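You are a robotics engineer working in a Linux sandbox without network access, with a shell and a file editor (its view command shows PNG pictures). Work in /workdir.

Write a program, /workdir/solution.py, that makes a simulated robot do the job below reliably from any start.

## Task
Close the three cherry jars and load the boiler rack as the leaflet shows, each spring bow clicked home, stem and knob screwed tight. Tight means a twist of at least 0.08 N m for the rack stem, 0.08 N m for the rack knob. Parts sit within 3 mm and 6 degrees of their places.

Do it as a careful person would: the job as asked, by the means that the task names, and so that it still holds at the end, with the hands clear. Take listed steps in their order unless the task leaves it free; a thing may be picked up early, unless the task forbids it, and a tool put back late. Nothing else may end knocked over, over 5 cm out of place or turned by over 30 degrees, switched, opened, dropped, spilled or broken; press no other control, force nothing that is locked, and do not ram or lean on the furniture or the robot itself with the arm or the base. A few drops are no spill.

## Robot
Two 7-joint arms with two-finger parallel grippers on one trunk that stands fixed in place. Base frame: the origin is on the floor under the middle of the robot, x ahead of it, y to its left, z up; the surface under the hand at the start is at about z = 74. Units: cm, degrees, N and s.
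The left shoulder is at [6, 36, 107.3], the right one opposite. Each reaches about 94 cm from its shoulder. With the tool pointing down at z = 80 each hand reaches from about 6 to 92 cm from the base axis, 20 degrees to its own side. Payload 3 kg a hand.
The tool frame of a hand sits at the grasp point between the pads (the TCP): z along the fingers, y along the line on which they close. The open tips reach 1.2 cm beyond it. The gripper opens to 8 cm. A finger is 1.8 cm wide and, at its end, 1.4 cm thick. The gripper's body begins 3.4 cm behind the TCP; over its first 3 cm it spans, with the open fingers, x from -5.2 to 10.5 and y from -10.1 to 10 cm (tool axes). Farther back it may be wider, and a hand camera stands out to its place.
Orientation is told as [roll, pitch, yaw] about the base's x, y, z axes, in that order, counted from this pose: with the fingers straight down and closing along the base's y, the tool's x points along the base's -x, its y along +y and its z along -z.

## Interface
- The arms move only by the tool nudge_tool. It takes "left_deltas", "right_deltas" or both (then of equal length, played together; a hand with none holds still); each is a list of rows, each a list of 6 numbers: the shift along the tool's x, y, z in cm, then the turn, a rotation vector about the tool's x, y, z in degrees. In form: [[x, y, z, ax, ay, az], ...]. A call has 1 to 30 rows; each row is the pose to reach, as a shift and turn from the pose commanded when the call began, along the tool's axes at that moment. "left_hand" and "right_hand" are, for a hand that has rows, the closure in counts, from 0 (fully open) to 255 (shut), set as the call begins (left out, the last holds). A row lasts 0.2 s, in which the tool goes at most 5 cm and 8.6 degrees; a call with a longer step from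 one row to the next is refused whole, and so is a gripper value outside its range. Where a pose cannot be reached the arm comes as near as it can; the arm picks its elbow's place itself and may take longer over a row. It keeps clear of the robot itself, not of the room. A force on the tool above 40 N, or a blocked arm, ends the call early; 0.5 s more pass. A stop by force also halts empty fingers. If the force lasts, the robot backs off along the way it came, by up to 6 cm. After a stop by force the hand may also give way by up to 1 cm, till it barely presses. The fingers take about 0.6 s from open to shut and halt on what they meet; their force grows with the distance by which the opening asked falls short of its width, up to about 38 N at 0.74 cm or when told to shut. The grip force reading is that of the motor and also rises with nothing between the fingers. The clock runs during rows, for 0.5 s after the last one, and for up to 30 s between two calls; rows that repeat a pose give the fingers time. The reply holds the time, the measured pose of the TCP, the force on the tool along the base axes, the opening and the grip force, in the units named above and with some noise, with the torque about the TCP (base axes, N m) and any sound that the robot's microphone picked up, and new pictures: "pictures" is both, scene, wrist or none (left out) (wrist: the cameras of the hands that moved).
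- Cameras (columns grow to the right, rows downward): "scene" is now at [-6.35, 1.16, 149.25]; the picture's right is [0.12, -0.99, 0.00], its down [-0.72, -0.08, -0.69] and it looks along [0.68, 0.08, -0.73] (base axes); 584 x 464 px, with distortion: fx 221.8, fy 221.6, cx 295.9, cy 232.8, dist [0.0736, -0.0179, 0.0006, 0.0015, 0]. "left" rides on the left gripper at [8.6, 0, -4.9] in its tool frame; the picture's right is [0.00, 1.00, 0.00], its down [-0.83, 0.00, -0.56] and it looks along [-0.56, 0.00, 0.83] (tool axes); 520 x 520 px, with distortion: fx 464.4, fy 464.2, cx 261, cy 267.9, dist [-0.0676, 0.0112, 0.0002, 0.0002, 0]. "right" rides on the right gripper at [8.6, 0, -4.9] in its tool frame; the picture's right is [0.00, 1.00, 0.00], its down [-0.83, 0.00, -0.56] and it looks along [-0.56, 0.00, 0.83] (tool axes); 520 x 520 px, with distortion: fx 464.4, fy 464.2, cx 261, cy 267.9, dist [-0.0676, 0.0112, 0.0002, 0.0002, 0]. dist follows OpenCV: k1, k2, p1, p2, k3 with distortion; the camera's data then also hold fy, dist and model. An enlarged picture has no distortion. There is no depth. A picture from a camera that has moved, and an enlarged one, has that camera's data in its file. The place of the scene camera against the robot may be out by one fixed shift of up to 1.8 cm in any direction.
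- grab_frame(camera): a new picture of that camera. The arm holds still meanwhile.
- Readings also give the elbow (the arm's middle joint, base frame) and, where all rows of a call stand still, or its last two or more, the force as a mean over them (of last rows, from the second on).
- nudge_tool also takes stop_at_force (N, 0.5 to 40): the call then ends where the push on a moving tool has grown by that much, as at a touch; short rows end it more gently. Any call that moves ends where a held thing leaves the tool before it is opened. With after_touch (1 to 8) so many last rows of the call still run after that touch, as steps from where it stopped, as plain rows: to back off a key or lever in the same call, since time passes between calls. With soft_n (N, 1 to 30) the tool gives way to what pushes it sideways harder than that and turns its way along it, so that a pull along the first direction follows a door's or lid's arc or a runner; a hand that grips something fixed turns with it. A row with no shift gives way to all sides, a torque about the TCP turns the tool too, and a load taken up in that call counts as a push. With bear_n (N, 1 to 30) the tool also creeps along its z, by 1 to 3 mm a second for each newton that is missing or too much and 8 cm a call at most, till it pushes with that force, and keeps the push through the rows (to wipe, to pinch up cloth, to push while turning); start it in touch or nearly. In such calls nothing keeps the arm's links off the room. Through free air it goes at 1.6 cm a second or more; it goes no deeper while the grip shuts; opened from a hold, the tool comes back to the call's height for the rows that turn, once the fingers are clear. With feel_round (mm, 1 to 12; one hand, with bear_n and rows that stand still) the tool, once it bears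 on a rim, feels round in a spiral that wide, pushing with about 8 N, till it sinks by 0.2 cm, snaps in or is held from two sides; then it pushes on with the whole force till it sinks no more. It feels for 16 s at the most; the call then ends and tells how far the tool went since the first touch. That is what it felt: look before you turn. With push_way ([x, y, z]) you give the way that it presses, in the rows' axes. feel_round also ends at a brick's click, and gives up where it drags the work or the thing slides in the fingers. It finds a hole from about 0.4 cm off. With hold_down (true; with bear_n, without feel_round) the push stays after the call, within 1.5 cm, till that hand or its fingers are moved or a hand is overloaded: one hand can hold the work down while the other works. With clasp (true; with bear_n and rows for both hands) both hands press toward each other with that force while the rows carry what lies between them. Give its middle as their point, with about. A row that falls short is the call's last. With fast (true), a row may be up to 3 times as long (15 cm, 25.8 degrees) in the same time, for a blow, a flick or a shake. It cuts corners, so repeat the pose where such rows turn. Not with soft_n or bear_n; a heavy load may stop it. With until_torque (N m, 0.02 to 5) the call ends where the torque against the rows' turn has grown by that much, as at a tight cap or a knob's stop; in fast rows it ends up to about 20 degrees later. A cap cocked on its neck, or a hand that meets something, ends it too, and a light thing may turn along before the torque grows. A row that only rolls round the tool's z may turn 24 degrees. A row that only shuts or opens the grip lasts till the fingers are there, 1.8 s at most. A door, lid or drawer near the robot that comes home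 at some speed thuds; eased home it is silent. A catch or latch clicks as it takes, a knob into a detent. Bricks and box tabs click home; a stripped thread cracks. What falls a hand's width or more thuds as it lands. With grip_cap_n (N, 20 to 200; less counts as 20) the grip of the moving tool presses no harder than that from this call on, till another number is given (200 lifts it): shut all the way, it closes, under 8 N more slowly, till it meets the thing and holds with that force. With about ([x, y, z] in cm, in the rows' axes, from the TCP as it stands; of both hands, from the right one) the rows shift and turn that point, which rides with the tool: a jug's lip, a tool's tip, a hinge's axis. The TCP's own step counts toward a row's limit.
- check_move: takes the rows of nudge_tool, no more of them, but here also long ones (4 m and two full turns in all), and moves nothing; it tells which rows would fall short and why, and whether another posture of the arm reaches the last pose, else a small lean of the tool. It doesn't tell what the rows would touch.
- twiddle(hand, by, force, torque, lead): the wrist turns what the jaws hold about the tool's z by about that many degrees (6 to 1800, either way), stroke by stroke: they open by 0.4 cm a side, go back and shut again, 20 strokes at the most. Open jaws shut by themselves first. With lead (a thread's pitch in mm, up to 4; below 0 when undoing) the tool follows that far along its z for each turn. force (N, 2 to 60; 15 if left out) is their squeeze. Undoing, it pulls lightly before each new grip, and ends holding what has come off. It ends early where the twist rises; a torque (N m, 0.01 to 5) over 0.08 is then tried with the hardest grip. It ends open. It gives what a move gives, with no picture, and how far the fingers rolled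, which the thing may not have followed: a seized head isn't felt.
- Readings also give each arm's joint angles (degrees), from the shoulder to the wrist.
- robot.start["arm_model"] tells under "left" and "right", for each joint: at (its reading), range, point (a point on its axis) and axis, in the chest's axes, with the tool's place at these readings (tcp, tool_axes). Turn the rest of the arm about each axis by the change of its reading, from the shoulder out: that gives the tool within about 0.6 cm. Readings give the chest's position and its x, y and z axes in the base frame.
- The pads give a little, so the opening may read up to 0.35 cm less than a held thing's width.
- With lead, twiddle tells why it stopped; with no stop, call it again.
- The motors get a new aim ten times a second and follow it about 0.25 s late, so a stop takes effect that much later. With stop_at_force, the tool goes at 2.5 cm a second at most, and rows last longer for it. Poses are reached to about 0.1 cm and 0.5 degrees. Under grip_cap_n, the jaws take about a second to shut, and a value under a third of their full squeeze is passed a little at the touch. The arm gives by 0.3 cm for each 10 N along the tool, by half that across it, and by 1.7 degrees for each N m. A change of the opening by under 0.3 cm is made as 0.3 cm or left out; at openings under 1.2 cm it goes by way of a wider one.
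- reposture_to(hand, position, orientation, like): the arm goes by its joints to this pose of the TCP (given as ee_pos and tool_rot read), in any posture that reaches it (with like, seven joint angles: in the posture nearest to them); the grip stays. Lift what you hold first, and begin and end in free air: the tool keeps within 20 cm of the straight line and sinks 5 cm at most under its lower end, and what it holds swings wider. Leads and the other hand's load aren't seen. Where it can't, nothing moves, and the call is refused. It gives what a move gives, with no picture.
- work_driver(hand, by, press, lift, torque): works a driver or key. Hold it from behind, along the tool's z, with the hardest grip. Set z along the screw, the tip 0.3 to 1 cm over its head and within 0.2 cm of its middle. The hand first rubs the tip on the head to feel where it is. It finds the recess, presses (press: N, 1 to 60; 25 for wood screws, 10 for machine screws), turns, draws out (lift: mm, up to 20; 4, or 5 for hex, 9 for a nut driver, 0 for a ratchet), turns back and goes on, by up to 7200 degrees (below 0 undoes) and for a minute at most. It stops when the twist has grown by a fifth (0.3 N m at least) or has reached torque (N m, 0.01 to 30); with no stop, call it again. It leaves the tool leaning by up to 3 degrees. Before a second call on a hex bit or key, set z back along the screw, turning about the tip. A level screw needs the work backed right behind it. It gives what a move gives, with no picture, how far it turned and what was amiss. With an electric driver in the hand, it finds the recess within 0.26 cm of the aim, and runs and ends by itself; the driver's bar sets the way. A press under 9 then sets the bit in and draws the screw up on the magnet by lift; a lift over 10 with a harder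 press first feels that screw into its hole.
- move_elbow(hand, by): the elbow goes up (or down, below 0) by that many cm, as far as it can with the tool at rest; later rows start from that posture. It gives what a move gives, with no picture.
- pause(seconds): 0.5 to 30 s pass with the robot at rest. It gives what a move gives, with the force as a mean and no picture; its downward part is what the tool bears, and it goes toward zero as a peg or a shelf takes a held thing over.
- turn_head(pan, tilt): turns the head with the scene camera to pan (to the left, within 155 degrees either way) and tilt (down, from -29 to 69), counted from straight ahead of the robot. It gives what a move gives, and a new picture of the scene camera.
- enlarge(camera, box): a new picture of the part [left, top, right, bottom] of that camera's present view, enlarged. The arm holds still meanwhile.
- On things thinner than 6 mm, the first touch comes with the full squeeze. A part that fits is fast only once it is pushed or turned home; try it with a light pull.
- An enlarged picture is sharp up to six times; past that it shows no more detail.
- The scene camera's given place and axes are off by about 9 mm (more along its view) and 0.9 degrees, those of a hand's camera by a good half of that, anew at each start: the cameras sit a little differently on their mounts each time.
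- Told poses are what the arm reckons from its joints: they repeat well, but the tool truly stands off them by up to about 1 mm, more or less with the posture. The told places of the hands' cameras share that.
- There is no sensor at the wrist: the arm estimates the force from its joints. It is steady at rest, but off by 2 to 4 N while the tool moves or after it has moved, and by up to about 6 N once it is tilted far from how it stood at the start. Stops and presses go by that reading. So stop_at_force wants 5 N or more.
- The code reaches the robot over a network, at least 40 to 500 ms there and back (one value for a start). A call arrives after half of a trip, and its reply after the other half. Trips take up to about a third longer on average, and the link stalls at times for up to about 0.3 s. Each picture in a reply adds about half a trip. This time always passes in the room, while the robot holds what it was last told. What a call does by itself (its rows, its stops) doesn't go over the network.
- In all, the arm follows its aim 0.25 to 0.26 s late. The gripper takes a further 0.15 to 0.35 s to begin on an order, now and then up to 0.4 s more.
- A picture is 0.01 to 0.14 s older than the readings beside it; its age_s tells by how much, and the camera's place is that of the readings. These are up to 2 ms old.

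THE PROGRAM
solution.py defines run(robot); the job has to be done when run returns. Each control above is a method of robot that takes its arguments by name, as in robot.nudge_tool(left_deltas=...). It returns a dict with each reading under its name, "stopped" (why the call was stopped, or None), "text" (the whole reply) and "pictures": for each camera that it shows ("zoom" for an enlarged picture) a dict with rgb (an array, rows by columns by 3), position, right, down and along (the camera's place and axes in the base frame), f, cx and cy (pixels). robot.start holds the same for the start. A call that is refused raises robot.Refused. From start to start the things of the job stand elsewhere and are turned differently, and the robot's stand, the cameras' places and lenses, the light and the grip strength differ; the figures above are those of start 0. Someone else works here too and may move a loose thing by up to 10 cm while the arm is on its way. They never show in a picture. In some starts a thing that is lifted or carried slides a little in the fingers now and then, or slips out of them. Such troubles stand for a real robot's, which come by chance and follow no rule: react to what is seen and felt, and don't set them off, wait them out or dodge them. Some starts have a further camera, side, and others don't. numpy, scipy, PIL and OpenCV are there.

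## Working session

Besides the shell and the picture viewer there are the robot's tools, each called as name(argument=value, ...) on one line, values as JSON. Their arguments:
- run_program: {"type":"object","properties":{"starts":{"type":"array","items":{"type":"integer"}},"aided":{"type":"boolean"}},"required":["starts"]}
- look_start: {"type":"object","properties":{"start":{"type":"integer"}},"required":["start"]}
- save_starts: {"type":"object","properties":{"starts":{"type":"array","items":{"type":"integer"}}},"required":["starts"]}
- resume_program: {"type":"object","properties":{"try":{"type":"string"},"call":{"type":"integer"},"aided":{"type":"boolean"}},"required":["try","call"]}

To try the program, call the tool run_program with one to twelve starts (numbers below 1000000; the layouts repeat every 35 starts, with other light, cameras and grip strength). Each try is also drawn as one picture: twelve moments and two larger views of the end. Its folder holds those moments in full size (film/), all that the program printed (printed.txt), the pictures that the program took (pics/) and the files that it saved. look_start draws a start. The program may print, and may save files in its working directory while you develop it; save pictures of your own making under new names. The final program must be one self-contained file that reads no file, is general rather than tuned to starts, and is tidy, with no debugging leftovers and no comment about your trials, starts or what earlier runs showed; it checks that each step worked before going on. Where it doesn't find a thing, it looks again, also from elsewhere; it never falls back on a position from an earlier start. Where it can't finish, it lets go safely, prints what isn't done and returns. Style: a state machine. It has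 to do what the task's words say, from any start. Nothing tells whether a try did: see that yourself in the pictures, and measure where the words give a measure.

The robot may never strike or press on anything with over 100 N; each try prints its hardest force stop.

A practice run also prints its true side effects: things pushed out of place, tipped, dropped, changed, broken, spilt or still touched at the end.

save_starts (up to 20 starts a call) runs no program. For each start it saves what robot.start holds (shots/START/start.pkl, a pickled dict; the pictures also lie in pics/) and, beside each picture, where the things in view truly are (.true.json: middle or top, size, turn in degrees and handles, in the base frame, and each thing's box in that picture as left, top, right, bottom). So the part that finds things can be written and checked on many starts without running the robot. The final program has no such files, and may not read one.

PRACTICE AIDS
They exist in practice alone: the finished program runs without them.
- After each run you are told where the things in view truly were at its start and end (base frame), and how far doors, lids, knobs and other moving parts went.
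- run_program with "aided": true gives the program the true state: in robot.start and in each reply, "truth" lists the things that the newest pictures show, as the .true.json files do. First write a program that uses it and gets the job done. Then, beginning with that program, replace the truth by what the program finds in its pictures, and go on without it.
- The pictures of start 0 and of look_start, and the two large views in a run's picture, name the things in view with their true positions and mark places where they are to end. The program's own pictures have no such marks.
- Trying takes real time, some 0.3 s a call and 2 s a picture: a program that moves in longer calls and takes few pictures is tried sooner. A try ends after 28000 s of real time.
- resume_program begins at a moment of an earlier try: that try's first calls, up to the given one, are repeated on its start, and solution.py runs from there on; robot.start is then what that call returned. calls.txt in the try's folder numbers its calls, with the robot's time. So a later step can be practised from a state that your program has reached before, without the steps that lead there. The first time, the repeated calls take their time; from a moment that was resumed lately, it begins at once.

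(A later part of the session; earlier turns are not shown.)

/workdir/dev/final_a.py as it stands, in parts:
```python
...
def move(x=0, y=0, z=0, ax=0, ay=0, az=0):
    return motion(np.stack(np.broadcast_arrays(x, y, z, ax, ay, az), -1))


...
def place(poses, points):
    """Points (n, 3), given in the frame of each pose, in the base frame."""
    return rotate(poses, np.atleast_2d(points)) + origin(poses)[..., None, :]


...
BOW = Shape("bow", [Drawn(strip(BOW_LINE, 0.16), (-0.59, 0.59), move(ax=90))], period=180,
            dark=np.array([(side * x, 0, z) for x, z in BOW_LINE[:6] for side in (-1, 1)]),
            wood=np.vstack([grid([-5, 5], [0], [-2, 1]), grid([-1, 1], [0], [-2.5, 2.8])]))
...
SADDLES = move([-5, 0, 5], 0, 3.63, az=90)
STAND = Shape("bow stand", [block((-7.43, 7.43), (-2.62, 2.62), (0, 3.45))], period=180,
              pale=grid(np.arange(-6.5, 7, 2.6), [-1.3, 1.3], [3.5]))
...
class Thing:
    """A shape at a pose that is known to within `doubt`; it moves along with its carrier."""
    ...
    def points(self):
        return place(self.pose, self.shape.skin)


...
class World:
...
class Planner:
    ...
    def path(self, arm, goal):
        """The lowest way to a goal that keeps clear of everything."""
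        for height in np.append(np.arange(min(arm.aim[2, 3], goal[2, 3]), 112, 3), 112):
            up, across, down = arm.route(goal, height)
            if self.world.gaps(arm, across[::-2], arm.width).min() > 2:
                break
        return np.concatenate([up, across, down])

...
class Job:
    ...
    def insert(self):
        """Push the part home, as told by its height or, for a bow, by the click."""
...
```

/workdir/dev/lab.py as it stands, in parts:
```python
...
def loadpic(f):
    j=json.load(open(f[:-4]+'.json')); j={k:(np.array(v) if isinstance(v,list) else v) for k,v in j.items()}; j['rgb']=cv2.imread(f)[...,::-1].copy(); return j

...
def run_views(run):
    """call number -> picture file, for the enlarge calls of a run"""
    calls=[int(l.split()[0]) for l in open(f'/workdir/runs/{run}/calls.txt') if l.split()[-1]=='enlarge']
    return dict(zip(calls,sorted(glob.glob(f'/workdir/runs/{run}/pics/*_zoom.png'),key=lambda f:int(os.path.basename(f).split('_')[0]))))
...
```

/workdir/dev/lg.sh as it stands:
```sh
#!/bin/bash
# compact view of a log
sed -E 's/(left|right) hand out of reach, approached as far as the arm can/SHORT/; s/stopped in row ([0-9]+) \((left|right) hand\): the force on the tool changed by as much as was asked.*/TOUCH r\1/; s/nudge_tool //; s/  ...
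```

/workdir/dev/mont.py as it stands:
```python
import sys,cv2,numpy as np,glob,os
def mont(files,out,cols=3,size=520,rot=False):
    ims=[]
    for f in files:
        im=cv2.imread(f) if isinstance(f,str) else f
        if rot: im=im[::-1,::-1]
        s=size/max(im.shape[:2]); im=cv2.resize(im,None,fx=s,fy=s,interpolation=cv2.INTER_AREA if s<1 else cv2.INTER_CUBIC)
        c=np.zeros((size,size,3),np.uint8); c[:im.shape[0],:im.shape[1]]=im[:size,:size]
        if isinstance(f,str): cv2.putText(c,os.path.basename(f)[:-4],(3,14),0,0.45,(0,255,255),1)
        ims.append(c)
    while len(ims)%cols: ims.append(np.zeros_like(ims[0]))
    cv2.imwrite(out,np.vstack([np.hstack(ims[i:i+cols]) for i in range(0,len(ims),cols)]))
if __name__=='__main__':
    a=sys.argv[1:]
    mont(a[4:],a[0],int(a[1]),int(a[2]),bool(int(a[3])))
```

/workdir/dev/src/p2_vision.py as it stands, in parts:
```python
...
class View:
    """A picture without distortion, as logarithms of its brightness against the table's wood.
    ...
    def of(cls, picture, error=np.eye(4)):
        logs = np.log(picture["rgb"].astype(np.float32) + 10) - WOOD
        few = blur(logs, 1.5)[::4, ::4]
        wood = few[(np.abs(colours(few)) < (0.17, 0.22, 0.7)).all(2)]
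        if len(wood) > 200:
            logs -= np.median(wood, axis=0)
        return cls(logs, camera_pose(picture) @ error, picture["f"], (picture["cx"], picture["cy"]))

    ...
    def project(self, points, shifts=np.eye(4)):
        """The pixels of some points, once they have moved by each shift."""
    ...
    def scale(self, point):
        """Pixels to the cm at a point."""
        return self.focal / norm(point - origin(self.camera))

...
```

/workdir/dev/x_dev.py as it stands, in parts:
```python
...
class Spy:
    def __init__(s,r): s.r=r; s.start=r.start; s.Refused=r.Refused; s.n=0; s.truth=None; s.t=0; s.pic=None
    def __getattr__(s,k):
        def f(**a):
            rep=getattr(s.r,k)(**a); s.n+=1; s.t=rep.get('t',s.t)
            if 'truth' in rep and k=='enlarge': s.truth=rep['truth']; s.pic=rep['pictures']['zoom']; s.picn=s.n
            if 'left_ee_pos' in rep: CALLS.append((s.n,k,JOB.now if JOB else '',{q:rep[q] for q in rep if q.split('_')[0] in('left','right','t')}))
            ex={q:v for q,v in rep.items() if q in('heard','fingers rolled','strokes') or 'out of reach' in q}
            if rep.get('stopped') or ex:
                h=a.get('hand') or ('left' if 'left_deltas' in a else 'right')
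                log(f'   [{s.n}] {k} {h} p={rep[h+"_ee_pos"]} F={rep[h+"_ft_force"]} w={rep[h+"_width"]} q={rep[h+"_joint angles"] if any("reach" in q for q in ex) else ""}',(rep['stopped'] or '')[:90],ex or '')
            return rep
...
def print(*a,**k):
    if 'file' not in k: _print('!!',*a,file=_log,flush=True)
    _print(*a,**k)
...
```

run_program(starts=[20,21,22,23,24,212,222,229])

```text
start 20: the program crashed; ended at 1798 s after 579 calls; force stops 0; side effects: none; picture: runs/039_start20/film.png
truly, at the start (base frame, cm): boiler rack middle [69.9, 10.2, 76.3], turned -10.0 degrees; cherry jar middle [62.6, 26.5, 78.1], turned 53.0 degrees; rubber ring middle [60.8, -10.4, 76.5], turned 158.0 degrees; glass lid middle [69.0, -13.6, 77.0], turned -112.0 degrees; cherry jar middle [47.1, 33.7, 78.1], turned -22.0 degrees; rubber ring middle [57.6, -18.3, 76.5], turned 158.0 degrees; glass lid middle [65.9, -21.5, 77.0], turned -112.0 degrees; cherry jar middle [66.1, 50.5, 78.1], turned 176.0 degrees; rubber ring middle [54.5, -26.2, 76.5], turned 158.0 degrees; glass lid middle [62.8, -29.4, 77.0], turned -112.0 degrees; boiler thermometer middle [72.5, 41.8, 84.2], turned -76.0 degrees; spring bow middle [85.5, -3.9, 74.6], turned 84.0 degrees; spring bow middle [50.8, 17.6, 74.6], turned -39.0 degrees; spring bow middle [54.0, 6.7, 74.6], turned -64.0 degrees; rack stem middle [75.9, 28.2, 83.1], turned -76.0 degrees; rack knob middle [74.2, 35.0, 78.1], turned -76.0 degrees
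truly, at the end (base frame, cm): boiler rack middle [69.8, 10.1, 76.3], turned -10.0 degrees; cherry jar middle [64.7, 8.2, 79.3], turned 66.0 degrees; rubber ring middle [74.7, 6.1, 82.7], turned -39.0 degrees; glass lid middle [70.9, 15.6, 83.4], turned -130.0 degrees; cherry jar middle [74.3, 6.5, 79.3], turned -84.0 degrees; rubber ring middle [64.2, 8.0, 82.7], turned -159.0 degrees; glass lid middle [64.7, 8.2, 83.4], turned -137.0 degrees; cherry jar middle [70.9, 15.7, 79.3], turned 39.0 degrees; rubber ring middle [71.0, 16.1, 82.7], turned 81.0 degrees; glass lid middle [74.2, 6.5, 83.4], turned 105.0 degrees; boiler thermometer middle [76.7, 12.8, 83.4], turned 162.0 degrees; spring bow middle [64.7, 8.2, 83.3], turned -70.0 degrees; spring bow middle [70.9, 15.7, 83.3], turned -10.0 degrees; spring bow middle [74.3, 6.5, 83.3], turned 50.0 degrees; rack stem middle [69.8, 10.1, 82.9], turned 134.0 degrees; rack knob middle [69.8, 10.1, 90.9], turned 167.0 degrees
locate: the bow isn't where it was
carry: stopped in row 4 (left hand): the held thing left the tool; the commanded pose is now the measured one
The jars are closed, the rack is loaded.
Traceback (most recent call last):
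  File "solution.py", line 2195, in run
    log('cpu',time.process_time()); pickle.dump(FITS,open('fits.pkl','wb')); pickle.dump(dict(calls=CALLS,worlds=WORLDS,start={k:v for k,v in robot.start.items() if k!='truth'}),open('calls.pkl','wb'))
                                    ~~~~~~~~~~~^^^^^^^^^^^^^^^^^^^^^^^^^^^^
AttributeError: Can't get local object 'Spy.__getattr__.<locals>.f'

start 21: the program crashed; ended at 1354 s after 477 calls; force stops 0; side effects: none; picture: runs/039_start21/film.png
truly, at the start (base frame, cm): boiler rack middle [45.7, 23.6, 76.3], turned 130.0 degrees; cherry jar middle [73.6, 16.5, 78.1], turned 93.0 degrees; rubber ring middle [50.0, -10.5, 76.5], turned 178.0 degrees; glass lid middle [58.9, -10.9, 77.0], turned -92.0 degrees; cherry jar middle [72.6, 36.0, 78.1], turned 7.0 degrees; rubber ring middle [49.7, -19.0, 76.5], turned 178.0 degrees; glass lid middle [58.6, -19.4, 77.0], turned -92.0 degrees; cherry jar middle [47.5, 43.4, 78.1], turned -62.0 degrees; rubber ring middle [49.3, -27.5, 76.5], turned 178.0 degrees; glass lid middle [58.2, -27.8, 77.0], turned -92.0 degrees; boiler thermometer middle [63.4, 31.9, 84.2], turned -87.0 degrees; spring bow middle [73.4, -28.0, 74.6], turned 173.0 degrees; spring bow middle [65.1, -0.5, 74.6], turned 154.0 degrees; spring bow middle [37.6, -15.7, 74.6], turned 63.0 degrees; rack stem middle [64.2, 17.9, 83.1], turned -87.0 degrees; rack knob middle [63.8, 24.9, 78.1], turned -87.0 degrees
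truly, at the end (base frame, cm): boiler rack middle [45.7, 23.6, 76.3], turned 130.0 degrees; cherry jar middle [51.1, 21.7, 79.3], turned -9.0 degrees; rubber ring middle [41.1, 19.8, 82.7], turned -143.0 degrees; glass lid middle [51.1, 21.6, 83.4], turned 137.0 degrees; cherry jar middle [44.9, 29.1, 79.3], turned -65.0 degrees; rubber ring middle [51.5, 21.5, 82.7], turned -20.0 degrees; glass lid middle [44.9, 29.2, 83.4], turned -140.0 degrees; cherry jar middle [41.6, 20.0, 79.3], turned -104.0 degrees; rubber ring middle [44.7, 29.6, 82.7], turned 99.0 degrees; glass lid middle [41.6, 20.1, 83.4], turned -179.0 degrees; boiler thermometer middle [38.8, 26.1, 83.4], turned -99.0 degrees; spring bow middle [51.1, 21.7, 83.3], turned 70.0 degrees; spring bow middle [44.9, 29.1, 83.3], turned -170.0 degrees; spring bow middle [41.6, 20.0, 83.3], turned 130.0 degrees; rack stem middle [45.7, 23.6, 82.9], turned -48.0 degrees; rack knob middle [45.7, 23.6, 90.9], turned -165.0 degrees
locate: the bow isn't where it was
The jars are closed, the rack is loaded.
Traceback (most recent call last):
  File "solution.py", line 2195, in run
    log('cpu',time.process_time()); pickle.dump(FITS,open('fits.pkl','wb')); pickle.dump(dict(calls=CALLS,worlds=WORLDS,start={k:v for k,v in robot.start.items() if k!='truth'}),open('calls.pkl','wb'))
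                                    ~~~~~~~~~~~^^^^^^^^^^^^^^^^^^^^^^^^^^^^
AttributeError: Can't get local object 'Spy.__getattr__.<locals>.f'

start 22: the program crashed; ended at 2066 s after 705 calls; force stops 0; side effects: none; picture: runs/039_start22/film.png
truly, at the start (base frame, cm): boiler rack middle [69.0, -5.0, 76.3], turned -90.0 degrees; cherry jar middle [55.0, 18.4, 78.1], turned -8.0 degrees; rubber ring middle [48.1, -23.4, 76.5], turned -170.0 degrees; glass lid middle [56.9, -21.9, 77.0], turned -80.0 degrees; cherry jar middle [47.5, 9.5, 78.1], turned 9.0 degrees; rubber ring middle [49.5, -31.8, 76.5], turned -170.0 degrees; glass lid middle [58.3, -30.3, 77.0], turned -80.0 degrees; cherry jar middle [57.0, 32.9, 78.1], turned -18.0 degrees; rubber ring middle [50.9, -40.2, 76.5], turned -170.0 degrees; glass lid middle [59.7, -38.7, 77.0], turned -80.0 degrees; boiler thermometer middle [73.6, 26.3, 84.2], turned -117.0 degrees; spring bow middle [89.2, -29.9, 74.6], turned -53.0 degrees; spring bow middle [50.6, -5.6, 74.6], turned -34.0 degrees; spring bow middle [84.7, -0.5, 74.6], turned 81.0 degrees; rack stem middle [67.2, 13.8, 83.1], turned -117.0 degrees; rack knob middle [70.4, 20.1, 78.1], turned -117.0 degrees
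truly, at the end (base frame, cm): boiler rack middle [69.0, -5.0, 76.3], turned -90.0 degrees; cherry jar middle [74.6, -5.0, 79.3], turned 149.0 degrees; rubber ring middle [66.0, -10.2, 82.7], turned -119.0 degrees; glass lid middle [66.3, -9.7, 83.4], turned -81.0 degrees; cherry jar middle [66.3, -9.8, 79.3], turned -51.0 degrees; rubber ring middle [66.1, 0.3, 82.7], turned 121.0 degrees; glass lid middle [74.6, -5.0, 83.4], turned -76.0 degrees; cherry jar middle [66.3, -0.2, 79.3], turned 102.0 degrees; rubber ring middle [75.1, -5.0, 82.7], turned -1.0 degrees; glass lid middle [66.3, -0.1, 83.4], turned -126.0 degrees; boiler thermometer middle [72.6, -11.3, 83.4], turned -125.0 degrees; spring bow middle [74.6, -5.0, 83.3], turned 90.0 degrees; spring bow middle [66.3, -9.8, 83.3], turned 150.0 degrees; spring bow middle [66.3, -0.2, 83.3], turned 30.0 degrees; rack stem middle [69.0, -5.0, 82.9], turned -58.0 degrees; rack knob middle [69.0, -5.0, 90.9], turned 108.0 degrees
insert: the ring didn't go home
carry: stopped in row 4 (right hand): the held thing left the tool; the commanded pose is now the measured one
insert: the lid didn't go home
insert: the lid didn't go home
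grasp: stopped in row 8 (left hand): the held thing left the tool; the commanded pose is now the measured one
The jars are closed, the rack is loaded.
Traceback (most recent call last):
  File "solution.py", line 2195, in run
    log('cpu',time.process_time()); pickle.dump(FITS,open('fits.pkl','wb')); pickle.dump(dict(calls=CALLS,worlds=WORLDS,start={k:v for k,v in robot.start.items() if k!='truth'}),open('calls.pkl','wb'))
                                    ~~~~~~~~~~~^^^^^^^^^^^^^^^^^^^^^^^^^^^^
AttributeError: Can't get local object 'Spy.__getattr__.<locals>.f'

start 23: the program crashed; ended at 7049 s after 1790 calls; force stops 0; side effects: none; picture: runs/039_start23/film.png
truly, at the start (base frame, cm): boiler rack middle [60.1, 8.0, 76.3], turned -173.0 degrees; cherry jar middle [79.1, 15.9, 78.1], turned -116.0 degrees; rubber ring middle [58.3, -9.7, 76.5], turned 174.0 degrees; glass lid middle [67.1, -10.7, 77.0], turned -96.0 degrees; cherry jar middle [89.3, 38.4, 78.1], turned -90.0 degrees; rubber ring middle [57.3, -18.2, 76.5], turned 174.0 degrees; glass lid middle [66.2, -19.1, 77.0], turned -96.0 degrees; cherry jar middle [55.7, 24.0, 78.1], turned 35.0 degrees; rubber ring middle [56.4, -26.6, 76.5], turned 174.0 degrees; glass lid middle [65.3, -27.6, 77.0], turned -96.0 degrees; boiler thermometer middle [75.0, 40.8, 84.2], turned -91.0 degrees; spring bow middle [77.2, -7.5, 76.7], turned -4.0 degrees; spring bow middle [86.7, -17.9, 74.6], turned -95.0 degrees; spring bow middle [82.7, 4.4, 74.6], turned -31.0 degrees; rack stem middle [74.7, 26.8, 83.1], turned -91.0 degrees; rack knob middle [74.8, 33.8, 78.1], turned -91.0 degrees
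truly, at the end (base frame, cm): boiler rack middle [69.1, 4.1, 76.3], turned -173.0 degrees; cherry jar middle [64.1, 6.2, 79.3], turned -102.0 degrees; rubber ring middle [63.7, 6.4, 82.7], turned 158.0 degrees; glass lid middle [73.8, 7.5, 83.4], turned 68.0 degrees; cherry jar middle [73.7, 7.5, 79.3], turned 89.0 degrees; rubber ring middle [74.1, 7.8, 82.7], turned 37.0 degrees; glass lid middle [69.9, -1.4, 83.4], turned -62.0 degrees; cherry jar middle [70.0, -1.4, 79.3], turned 11.0 degrees; rubber ring middle [70.0, -1.9, 82.7], turned -83.0 degrees; boiler thermometer middle [75.0, 40.8, 84.2], turned -91.0 degrees; spring bow middle [77.2, -7.5, 76.7], turned -4.0 degrees; spring bow middle [64.1, 6.2, 83.3], turned 67.0 degrees; spring bow middle [70.0, -1.4, 83.3], turned -173.0 degrees; rack stem middle [74.7, 26.8, 83.1], turned -91.0 degrees; rack knob middle [74.8, 33.8, 78.1], turned -91.0 degrees
calibrate: the rack isn't where it was
locate: the bow isn't where it was
locate: the bow isn't where it was
locate: the bow isn't where it was
locate: the bow isn't where it was
locate: the bow isn't where it was
locate: the bow isn't where it was
locate: the bow isn't where it was
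locate: the bow isn't where it was
locate: the bow isn't where it was
locate: the bow isn't where it was
Not in place: 1 x bow, 1 x stem, 1 x knob, 1 x thermometer.
Traceback (most recent call last):
  File "solution.py", line 2195, in run
    log('cpu',time.process_time()); pickle.dump(FITS,open('fits.pkl','wb')); pickle.dump(dict(calls=CALLS,worlds=WORLDS,start={k:v for k,v in robot.start.items() if k!='truth'}),open('calls.pkl','wb'))
                                    ~~~~~~~~~~~^^^^^^^^^^^^^^^^^^^^^^^^^^^^
AttributeError: Can't get local object 'Spy.__getattr__.<locals>.f'

start 24: the program crashed; ended at 1890 s after 593 calls; force stops 0; side effects: none; picture: runs/039_start24/film.png
truly, at the start (base frame, cm): boiler rack middle [50.1, 13.4, 76.3], turned -137.0 degrees; cherry jar middle [75.4, 46.9, 78.1], turned -149.0 degrees; rubber ring middle [54.6, -10.2, 76.5], turned 153.0 degrees; glass lid middle [62.5, -14.2, 77.0], turned -117.0 degrees; cherry jar middle [63.2, 48.0, 78.1], turned -33.0 degrees; rubber ring middle [50.7, -17.7, 76.5], turned 153.0 degrees; glass lid middle [58.6, -21.8, 77.0], turned -117.0 degrees; cherry jar middle [88.8, 33.0, 78.1], turned -52.0 degrees; rubber ring middle [46.8, -25.3, 76.5], turned 153.0 degrees; glass lid middle [54.7, -29.4, 77.0], turned -117.0 degrees; boiler thermometer middle [70.4, 26.6, 84.2], turned -85.0 degrees; spring bow middle [82.5, 20.2, 74.6], turned 73.0 degrees; spring bow middle [85.2, -14.3, 74.6], turned 85.0 degrees; spring bow middle [83.2, 2.4, 74.6], turned -25.0 degrees; rack stem middle [71.8, 12.7, 83.1], turned -85.0 degrees; rack knob middle [71.1, 19.7, 78.1], turned -85.0 degrees
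truly, at the end (base frame, cm): boiler rack middle [50.1, 13.4, 76.3], turned -137.0 degrees; cherry jar middle [51.9, 18.7, 79.3], turned 97.0 degrees; rubber ring middle [54.3, 8.8, 82.7], turned -47.0 degrees; glass lid middle [51.8, 18.7, 83.4], turned -6.0 degrees; cherry jar middle [54.0, 9.2, 79.3], turned -72.0 degrees; rubber ring middle [52.0, 19.1, 82.7], turned 73.0 degrees; glass lid middle [54.0, 9.2, 83.4], turned 113.0 degrees; cherry jar middle [44.7, 12.2, 79.3], turned 134.0 degrees; rubber ring middle [44.2, 12.0, 82.7], turned -166.0 degrees; glass lid middle [44.8, 12.1, 83.4], turned -134.0 degrees; boiler thermometer middle [47.9, 6.3, 83.4], turned -48.0 degrees; spring bow middle [51.9, 18.7, 83.3], turned -17.0 degrees; spring bow middle [44.7, 12.2, 83.3], turned 103.0 degrees; spring bow middle [54.0, 9.2, 83.3], turned 43.0 degrees; rack stem middle [50.1, 13.4, 82.9], turned -150.0 degrees; rack knob middle [50.1, 13.4, 90.9], turned -83.0 degrees
grasp: the fingers ran into something short of the bow
The jars are closed, the rack is loaded.
Traceback (most recent call last):
  File "solution.py", line 2195, in run
    log('cpu',time.process_time()); pickle.dump(FITS,open('fits.pkl','wb')); pickle.dump(dict(calls=CALLS,worlds=WORLDS,start={k:v for k,v in robot.start.items() if k!='truth'}),open('calls.pkl','wb'))
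                                    ~~~~~~~~~~~^^^^^^^^^^^^^^^^^^^^^^^^^^^^
AttributeError: Can't get local object 'Spy.__getattr__.<locals>.f'

start 212: the program crashed; ended at 2007 s after 611 calls; force stops 0; side effects: none; picture: runs/039_start212/film.png
truly, at the start (base frame, cm): boiler rack middle [55.5, 5.4, 76.3], turned 171.0 degrees; cherry jar middle [59.7, 30.5, 78.1], turned 168.0 degrees; rubber ring middle [48.1, -16.6, 76.5], turned -152.0 degrees; glass lid middle [55.9, -12.3, 77.0], turned -62.0 degrees; cherry jar middle [67.6, 24.4, 78.1], turned 91.0 degrees; rubber ring middle [52.1, -24.0, 76.5], turned -152.0 degrees; glass lid middle [59.9, -19.8, 77.0], turned -62.0 degrees; cherry jar middle [38.7, 19.6, 78.1], turned 110.0 degrees; rubber ring middle [56.1, -31.5, 76.5], turned -152.0 degrees; glass lid middle [64.0, -27.3, 77.0], turned -62.0 degrees; boiler thermometer middle [76.4, 25.2, 84.2], turned -92.0 degrees; spring bow middle [78.5, -1.8, 74.6], turned -144.0 degrees; spring bow middle [92.9, -32.9, 74.6], turned 8.0 degrees; spring bow middle [69.9, -43.0, 74.6], turned -141.0 degrees; rack stem middle [76.0, 11.2, 83.1], turned -92.0 degrees; rack knob middle [76.2, 18.2, 78.1], turned -92.0 degrees
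truly, at the end (base frame, cm): boiler rack middle [55.4, 5.4, 76.3], turned 171.0 degrees; cherry jar middle [54.6, -0.2, 79.3], turned -112.0 degrees; rubber ring middle [54.5, -0.7, 82.7], turned -99.0 degrees; glass lid middle [51.2, 9.1, 83.4], turned -160.0 degrees; cherry jar middle [60.8, 7.3, 79.3], turned -114.0 degrees; rubber ring middle [61.2, 7.4, 82.7], turned 21.0 degrees; glass lid middle [54.6, -0.1, 83.4], turned -62.0 degrees; cherry jar middle [51.2, 9.0, 79.3], turned 27.0 degrees; rubber ring middle [50.7, 9.3, 82.7], turned 143.0 degrees; glass lid middle [60.8, 7.2, 83.4], turned 163.0 degrees; boiler thermometer middle [48.5, 2.9, 83.4], turned 178.0 degrees; spring bow middle [60.8, 7.3, 83.3], turned 111.0 degrees; spring bow middle [51.2, 9.0, 83.3], turned 50.0 degrees; spring bow middle [54.6, -0.2, 83.3], turned -9.0 degrees; rack stem middle [55.4, 5.4, 82.9], turned 4.0 degrees; rack knob middle [55.4, 5.4, 90.9], turned 111.0 degrees
grasp: stopped in row 5 (right hand): the held thing left the tool; the commanded pose is now the measured one
grasp: stopped in row 6 (right hand): the held thing left the tool; the commanded pose is now the measured one
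grasp: stopped in row 7 (left hand): the held thing left the tool; the commanded pose is now the measured one
The jars are closed, the rack is loaded.
Traceback (most recent call last):
  File "solution.py", line 2195, in run
    log('cpu',time.process_time()); pickle.dump(FITS,open('fits.pkl','wb')); pickle.dump(dict(calls=CALLS,worlds=WORLDS,start={k:v for k,v in robot.start.items() if k!='truth'}),open('calls.pkl','wb'))
                                    ~~~~~~~~~~~^^^^^^^^^^^^^^^^^^^^^^^^^^^^
AttributeError: Can't get local object 'Spy.__getattr__.<locals>.f'

start 222: the program crashed; ended at 1694 s after 550 calls; force stops 0; side effects: none; picture: runs/039_start222/film.png
truly, at the start (base frame, cm): boiler rack middle [69.6, 0.0, 76.3], turned 1.0 degrees; cherry jar middle [46.0, 7.6, 78.1], turned 128.0 degrees; rubber ring middle [59.3, -22.3, 76.5], turned 180.0 degrees; glass lid middle [68.3, -22.3, 77.0], turned -90.0 degrees; cherry jar middle [82.4, 24.4, 78.1], turned 1.0 degrees; rubber ring middle [59.3, -30.8, 76.5], turned 180.0 degrees; glass lid middle [68.2, -30.8, 77.0], turned -90.0 degrees; cherry jar middle [57.0, 22.5, 78.1], turned -18.0 degrees; rubber ring middle [59.3, -39.3, 76.5], turned 180.0 degrees; glass lid middle [68.2, -39.3, 77.0], turned -90.0 degrees; boiler thermometer middle [71.0, 35.6, 84.2], turned -83.0 degrees; spring bow middle [78.2, -14.8, 76.7], turned -6.0 degrees; spring bow middle [36.7, -24.0, 74.6], turned -114.0 degrees; spring bow middle [88.3, -18.5, 74.6], turned 98.0 degrees; rack stem middle [72.8, 21.7, 83.1], turned -83.0 degrees; rack knob middle [71.9, 28.7, 78.1], turned -83.0 degrees
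truly, at the end (base frame, cm): boiler rack middle [69.6, 0.1, 76.3], turned 1.0 degrees; cherry jar middle [64.9, -2.8, 79.3], turned -14.0 degrees; rubber ring middle [64.5, -3.0, 82.7], turned -149.0 degrees; glass lid middle [69.6, 5.7, 83.4], turned -172.0 degrees; cherry jar middle [69.6, 5.7, 79.3], turned -118.0 degrees; rubber ring middle [75.0, -2.9, 82.7], turned -29.0 degrees; glass lid middle [65.0, -2.8, 83.4], turned 52.0 degrees; cherry jar middle [74.6, -2.6, 79.3], turned 28.0 degrees; rubber ring middle [69.7, 6.1, 82.7], turned 91.0 degrees; glass lid middle [74.5, -2.6, 83.4], turned -105.0 degrees; boiler thermometer middle [75.8, 3.7, 83.4], turned 169.0 degrees; spring bow middle [74.6, -2.6, 83.3], turned -119.0 degrees; spring bow middle [69.6, 5.7, 83.3], turned -179.0 degrees; spring bow middle [64.9, -2.8, 83.3], turned 121.0 degrees; rack stem middle [69.6, 0.1, 82.9], turned 167.0 degrees; rack knob middle [69.6, 0.1, 90.9], turned 113.0 degrees
grasp: stopped in row 6 (left hand): the held thing left the tool; the commanded pose is now the measured one
The jars are closed, the rack is loaded.
Traceback (most recent call last):
  File "solution.py", line 2195, in run
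    log('cpu',time.process_time()); pickle.dump(FITS,open('fits.pkl','wb')); pickle.dump(dict(calls=CALLS,worlds=WORLDS,start={k:v for k,v in robot.start.items() if k!='truth'}),open('calls.pkl','wb'))
                                    ~~~~~~~~~~~^^^^^^^^^^^^^^^^^^^^^^^^^^^^
AttributeError: Can't get local object 'Spy.__getattr__.<locals>.f'

start 229: the program crashed; ended at 1766 s after 530 calls; force stops 0; side effects: none; picture: runs/039_start229/film.png
truly, at the start (base frame, cm): boiler rack middle [42.3, 10.8, 76.3], turned -86.0 degrees; cherry jar middle [49.5, 26.1, 78.1], turned 22.0 degrees; rubber ring middle [43.7, -9.1, 76.5], turned -163.0 degrees; glass lid middle [52.2, -6.5, 77.0], turned -73.0 degrees; cherry jar middle [75.2, 23.7, 78.1], turned 117.0 degrees; rubber ring middle [46.2, -17.2, 76.5], turned -163.0 degrees; glass lid middle [54.7, -14.6, 77.0], turned -73.0 degrees; cherry jar middle [55.8, 38.4, 78.1], turned 116.0 degrees; rubber ring middle [48.6, -25.3, 76.5], turned -163.0 degrees; glass lid middle [57.2, -22.8, 77.0], turned -73.0 degrees; boiler thermometer middle [64.9, 37.5, 84.2], turned -90.0 degrees; spring bow middle [69.0, -35.5, 74.6], turned 157.0 degrees; spring bow middle [75.3, -22.4, 74.6], turned 2.0 degrees; spring bow middle [64.7, 5.6, 74.6], turned -29.0 degrees; rack stem middle [64.8, 23.5, 83.1], turned -90.0 degrees; rack knob middle [64.9, 30.5, 78.1], turned -90.0 degrees
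truly, at the end (base frame, cm): boiler rack middle [42.4, 10.9, 76.3], turned -86.0 degrees; cherry jar middle [39.4, 15.5, 79.3], turned 154.0 degrees; rubber ring middle [39.1, 15.9, 82.7], turned 123.0 degrees; glass lid middle [40.0, 6.0, 83.4], turned -79.0 degrees; cherry jar middle [40.0, 5.9, 79.3], turned 46.0 degrees; rubber ring middle [48.5, 11.3, 82.7], turned 5.0 degrees; glass lid middle [39.3, 15.5, 83.4], turned -116.0 degrees; cherry jar middle [48.1, 11.2, 79.3], turned -44.0 degrees; rubber ring middle [39.8, 5.5, 82.7], turned -116.0 degrees; glass lid middle [48.1, 11.2, 83.4], turned 177.0 degrees; boiler thermometer middle [46.5, 4.8, 83.4], turned 71.0 degrees; spring bow middle [48.1, 11.2, 83.3], turned 95.0 degrees; spring bow middle [39.4, 15.5, 83.3], turned -146.0 degrees; spring bow middle [40.0, 5.9, 83.3], turned 154.0 degrees; rack stem middle [42.4, 10.9, 82.9], turned 97.0 degrees; rack knob middle [42.4, 10.9, 90.9], turned -145.0 degrees
carry: stopped in row 9 (right hand): the held thing left the tool; the commanded pose is now the measured one
The jars are closed, the rack is loaded.
Traceback (most recent call last):
  File "solution.py", line 2195, in run
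    log('cpu',time.process_time()); pickle.dump(FITS,open('fits.pkl','wb')); pickle.dump(dict(calls=CALLS,worlds=WORLDS,start={k:v for k,v in robot.start.items() if k!='truth'}),open('calls.pkl','wb'))
                                    ~~~~~~~~~~~^^^^^^^^^^^^^^^^^^^^^^^^^^^^
AttributeError: Can't get local object 'Spy.__getattr__.<locals>.f'
```

```bash
cd /workdir; sed -i "s/s.t=0; s.pic=None/s.t=0; s.pic=None; s.picn=0/; s/if 'truth' in rep and k=='enlarge': s.truth=rep\['truth'\]/if k=='enlarge': s.truth=rep.get('truth')/" dev/x_dev.py; sed -E -i 's/\[<function [^]]*\]/[]/' runs/039_*/log.txt; dev/lg.sh runs/039_start23/log.txt | grep -v -E " (rack|ring|lid|jar|held [a-z]+) ok" | grep -v -E "choose$|carry$|insert$|release$|check$|grasp$" | head -120
```

```text
[0] t=0 survey
 missing ['bow']
[9] t=9.0 anchor
[11] t=36.1 search
 missing ['bow']
[55] t=157.7 calibrate
!! calibrate: the rack isn't where it was
[60] t=169.6 recover
[62] t=174.5 follow_rack
[64] t=177.8 calibrate
 calib [-.14 -.56 .4 .33 .61 -.11] misfit .012 
[77] t=207.3 calibrate
 calib [-.36 .14 1.32 -.58 .28 -.4] misfit .013 
[92] t=247.7 review
 [] bowl ok sup=.56 sh=1.00 mv[-1.26 .73 0.] 
[94] t=253.2 review
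 [] tray ok sup=.71 sh=.72 mv[-.78 .68 -0.] 
 [] bow stand ok sup=.67 sh=.87 mv[-.97 .65 -0.] 
 [] bow ok sup=.58 sh=1.00 mv[-1.15 .75 -0.] 
[96] t=256.6 review
[98] t=261.6 review
 [] leaflet ok sup=.88 sh=.39 mv[-1.45 1.5 0.] 
 [] bow ok sup=.75 sh=1.00 mv[-1.01 .5 0.] 
[100] t=264.5 review
 [102] elbow left off [12.46 -10.65 3.95] roll -24 -> [4.7 -3.21 .46] -8 moved [-.04 -.01 .02 0. 0. -0.]
 [] holder ok sup=.58 sh=.84 mv[-.87 .07 -0.] 
[104] t=277.6 review
 [] thermometer ok sup=.78 sh=.55 mv[-1.06 -.06 -0.] 
 [] knob ok sup=.77 sh=1.00 mv[-.97 .1 -0.] 
 [] stem ok sup=.72 sh=1.00 mv[-.91 .18 -0.] 
[106] t=280.8 seek
 [] STRAY bow spot=[77. -7.] r=20 m=.37 at=[77.21 -7.48 77.67] up=1.00 (19s)
 [] STRAY bow spot=[77. -7.] r=6 m=.21 at=[77.06 -7.86 77.93] up=.20 (7s)
 PLAN bow at [82.17 3.59 74.6] left cost=8.2 tilt=12 roll=-145 i=9 DETOUR
[125] t=360.7 locate
 [] bow ok sup=.83/.82 sh=1.00 mv[.08 -0. -.02] 
 [] bow ok sup=.80/.80 sh=.86 mv[.01 .02 -0.] 
 [147] left p=[36.39, -16.38, 75.99] F=[1.0, -1.1, 1.9] w=.05 TOUCH r7
[149] t=431.9 seek
 [] STRAY bow spot=[36. -16.] r=20 m=.78 at=[36.48 -16.08 74.42] up=-.00 (11s)
 [] STRAY bow spot=[36. -16.] r=6 m=.80 at=[36.41 -16.09 74.62] up=-.00 (8s)
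 PLAN bow at [85.76 -17.74 74.6] right cost=7.2 tilt=12 roll=118 i=54 DETOUR
[167] t=489.9 locate
 [] bow ok sup=.84/.84 sh=1.00 mv[.03 .01 -.01] 
 [] bow ok sup=.83/.83 sh=.65 mv[-.01 -.01 .01] 
 [183] right p=[34.02, 13.26, 75.86] F=[-.9, -.6, -.1] w=.07 TOUCH r6
[185] t=532.9 seek
 [] STRAY bow spot=[36. 16.] r=20 m=.71 at=[35.75 16.22 74.51] up=.00 (18s)
 [] STRAY bow spot=[36. 16.] r=6 m=.82 at=[35.79 16.27 74.55] up=-.00 (13s)
 PLAN jar at [79.09 16.04 74.] left cost=.6 tilt=0 roll=-45 i=17 
[204] t=598.9 locate
 [221] left p=[64.13, 6.16, 80.87] F=[.4, .2, -2.9] w=5.25 TOUCH r16
 PLAN jar at [55.71 24.03 74.] left cost=1.1 tilt=0 roll=-121 i=12 
[225] t=661.6 locate
 [241] left p=[69.89, -1.52, 80.93] F=[.3, 1.7, 1.1] w=5.25 TOUCH r16
 PLAN jar at [89.36 38.45 74.] left cost=4.7 tilt=24 roll=121 i=4 
[245] t=706.4 locate
 [264] left p=[73.87, 7.45, 81.06] F=[-1.9, -.8, 1.8] w=5.45 TOUCH r16
 PLAN ring at [58.75 -9.76 76.4] left cost=2.7 tilt=0 roll=-99 i=0 
[268] t=763.2 locate
 PLAN ring at [57.82 -18.16 76.4] left cost=3.1 tilt=0 roll=-93 i=0 
[288] t=801.6 locate
 PLAN ring at [56.89 -26.61 76.4] left cost=3.5 tilt=0 roll=-88 i=0 
[310] t=845.4 locate
 PLAN lid at [66.99 -10.99 76.4] left cost=1.4 tilt=0 roll=113 i=2 
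[332] t=887.7 locate
 PLAN lid at [66.17 -19.12 76.4] right cost=1.7 tilt=0 roll=-22 i=15 
[354] t=950.9 locate
 [358] elbow right off [12.76 11.36 4.33] roll 25 -> [3.32 2.34 .23] 6 moved [-0. .09 -.03 -0. -0. -.1]
 [374] right p=[69.87, -1.53, 84.18] F=[-.9, -1.6, -1.1] w=5.67 TOUCH r10
 PLAN lid at [65.25 -27.54 76.4] right cost=1.0 tilt=0 roll=-14 i=15 
[378] t=1011.9 locate
 [395] right p=[64.13, 6.28, 84.22] F=[1.1, .0, -.2] w=5.67 TOUCH r11
 PLAN bow at [35.79 16.27 74.55] right cost=.6 tilt=0 roll=29 i=0 handover
[399] t=1052.5 locate
 [] bow ok sup=.76/.76 sh=1.00 mv[-.03 -.01 .03] 
 [] bow ok sup=.79/.79 sh=1.00 mv[-.01 .01 -.01] 
[408] t=1068.9 hand_over
 [421] elbow right off [-8.17 19.03 8.76] roll 42 -> [-1.12 4.23 1.49] 6 moved [-.04 .01 -.01 .1 -0. 0.]
 [433] left p=[64.27, 6.12, 84.33] F=[-9.2, 4.4, 34.4] w=6.7 {'heard': 'snap'}
 [] bow ok sup=.70/.71 sh=.97 mv[-.03 .05 .05] 
 PLAN bow at [36.41 -16.09 74.62] left cost=.8 tilt=0 roll=107 i=0 handover
[437] t=1136.7 locate
 [] bow ok sup=.72/.73 sh=1.00 mv[.01 .03 -.05] 
 [] bow ok sup=.76/.76 sh=1.00 mv[.02 0. 0.] 
[446] t=1153.8 hand_over
 [459] elbow left off [-7.46 -17.46 7.31] roll -36 -> [-1.15 -3.96 1.42] -6 moved [.03 .04 -.03 -0. 0. 0.]
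 [471] right p=[69.99, -1.3, 84.3] F=[-11.8, -4.0, 32.3] w=6.7 {'heard': 'snap'}
 [] bow ok sup=.68/.68 sh=.96 mv[.01 .07 .07] 
 PLAN bow at [77.06 -7.86 77.93] right cost=1.4 tilt=12 roll=32 i=0 handover
[475] t=1223.3 locate
 [] bow FAIL sup=.33/.26W sh=.95 mv[.08 .23 -0.] 
!! locate: the bow isn't where it was
[477] t=1227.2 recover
[479] t=1232.0 review
 [] tray ok sup=.61 sh=1.00 mv[-.01 -.02 -0.] 
 [] bow stand ok sup=.72 sh=1.00 mv[-.07 -.02 -0.] 
[481] t=1234.5 review
[483] t=1238.4 search
 missing ['bow']
[518] t=1327.8 seek
 [] STRAY bow spot=[77. -9.] r=20 m=.18 at=[71.87 -13.51 77.94] up=.60 (25s)
 [] STRAY bow spot=[72. -13.] r=6 m=.13 at=[76.27 -11.37 77.45] up=-.58 (13s)
 [] STRAY bow spot=[84. -14.] r=20 m=.38 at=[77.19 -7.47 77.67] up=1.00 (22s)
 [] STRAY bow spot=[77. -7.] r=6 m=.22 at=[77.21 -7.36 78.01] up=.65 (13s)
 PLAN bow at [77.21 -7.36 78.01] right cost=11.4 tilt=12 roll=40 i=59 DETOUR
[556] t=1502.0 locate
 [] bow FAIL sup=.33/.23W sh=.84 mv[-.49 -.85 0.] 
!! locate: the bow isn't where it was
[558] t=1535.8 recover
[560] t=1540.5 review
 [] tray ok sup=.61 sh=1.00 mv[.02 0. -0.] 
 [] bow stand ok sup=.73 sh=1.00 mv[.02 -0. -0.] 
[562] t=1542.7 review
[564] t=1547.1 seek
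 [] STRAY bow spot=[77. -8.] r=20 m=.34 at=[77.19 -7.46 77.65] up=1.00 (25s)
 [] STRAY bow spot=[77. -7.] r=6 m=.21 at=[76.97 -7.93 78.47] up=.08 (12s)
 [] STRAY bow spot=[84. -14.] r=20 m=.39 at=[77.16 -7.46 77.67] up=1.00 (20s)
 [] STRAY bow spot=[77. -7.] r=6 m=.22 at=[76.9 -7.87 78.14] up=.13 (12s)
 PLAN bow at [76.9 -7.87 78.14] right cost=1.4 tilt=8 roll=29 i=0 handover
```

View /workdir/runs/039_start23/film.png

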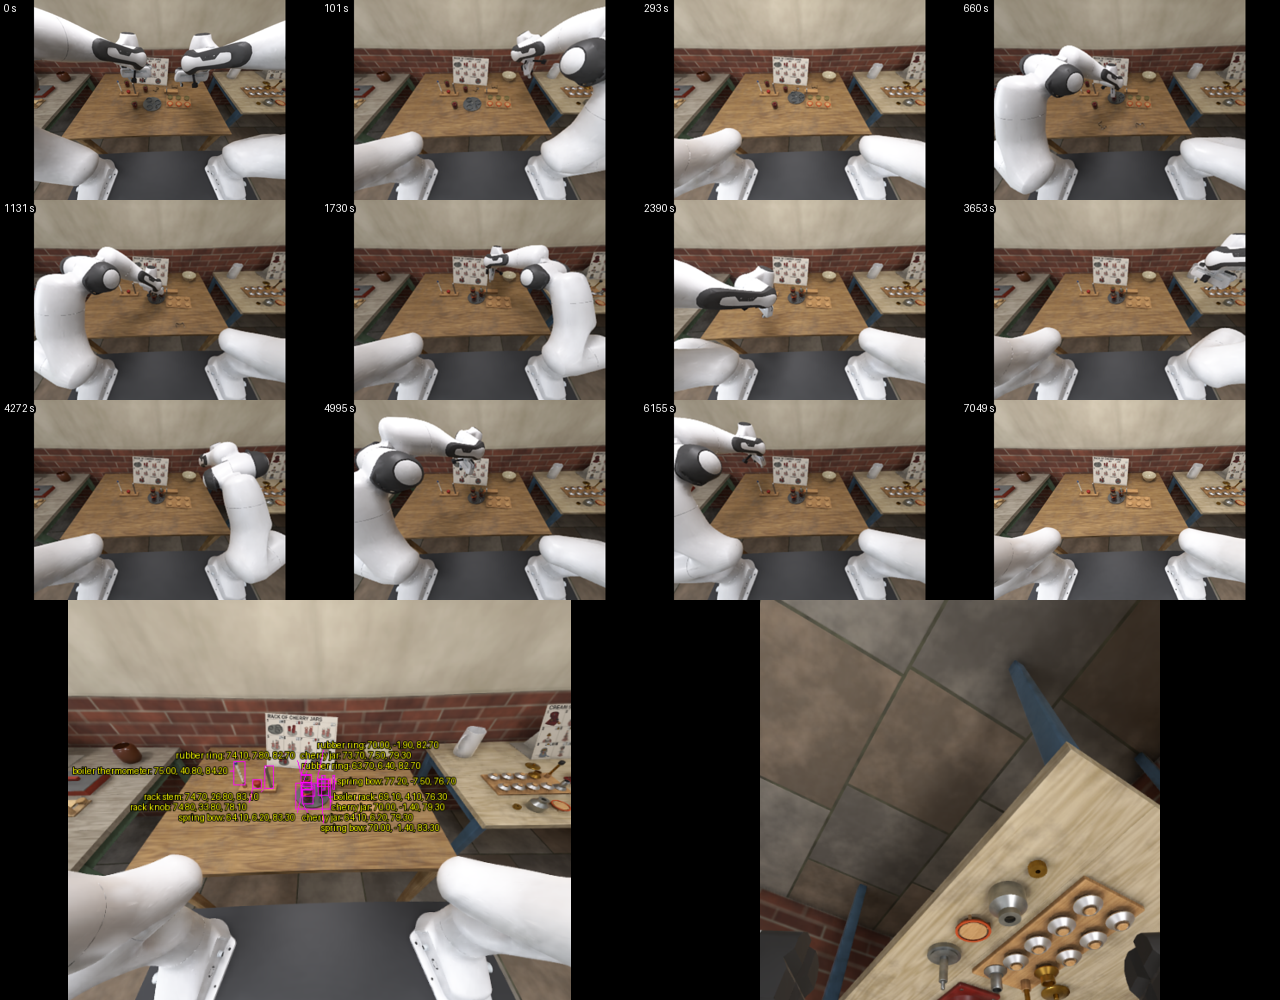

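```bash
cd /workdir; grep -c . runs/039_start23/calls.txt; cat > /tmp/m.py <<'E'
import sys; sys.path.insert(0,'/workdir/dev')
from lab import *
files=run_views('039_start23'); ks=[k for k in files if 106<k<=125]+[477]; print(ks)
ims=[]
for k in ks+[96]:
    v=View.of(loadpic(files[k])); c=v.project(np.array([[77.2,-7.5,77.]]))[0].astype(int); im=cv2.imread(files[k]); r=int(9*v.scale(np.array([77.2,-7.5,77.])))
    im=cv2.copyMakeBorder(im,400,400,400,400,0)[c[1]+400-r:c[1]+400+r,c[0]+400-r:c[0]+400+r]; ims.append(im)
mont(ims,'/tmp/m.png',4,320,True)
W=World([Thing(STAND,move(z=74),.1)])
for s in SADDLES: print(np.mean(cKDTree(W.things[0].points()).query(place(move(z=74)@s,BOW.skin))[0]<.6))
E
python3 /tmp/m.py
```

```text
1790
[108, 112, 115, 119, 122, 125, 477]
0.24497991967871485
0.26506024096385544
0.23694779116465864
```

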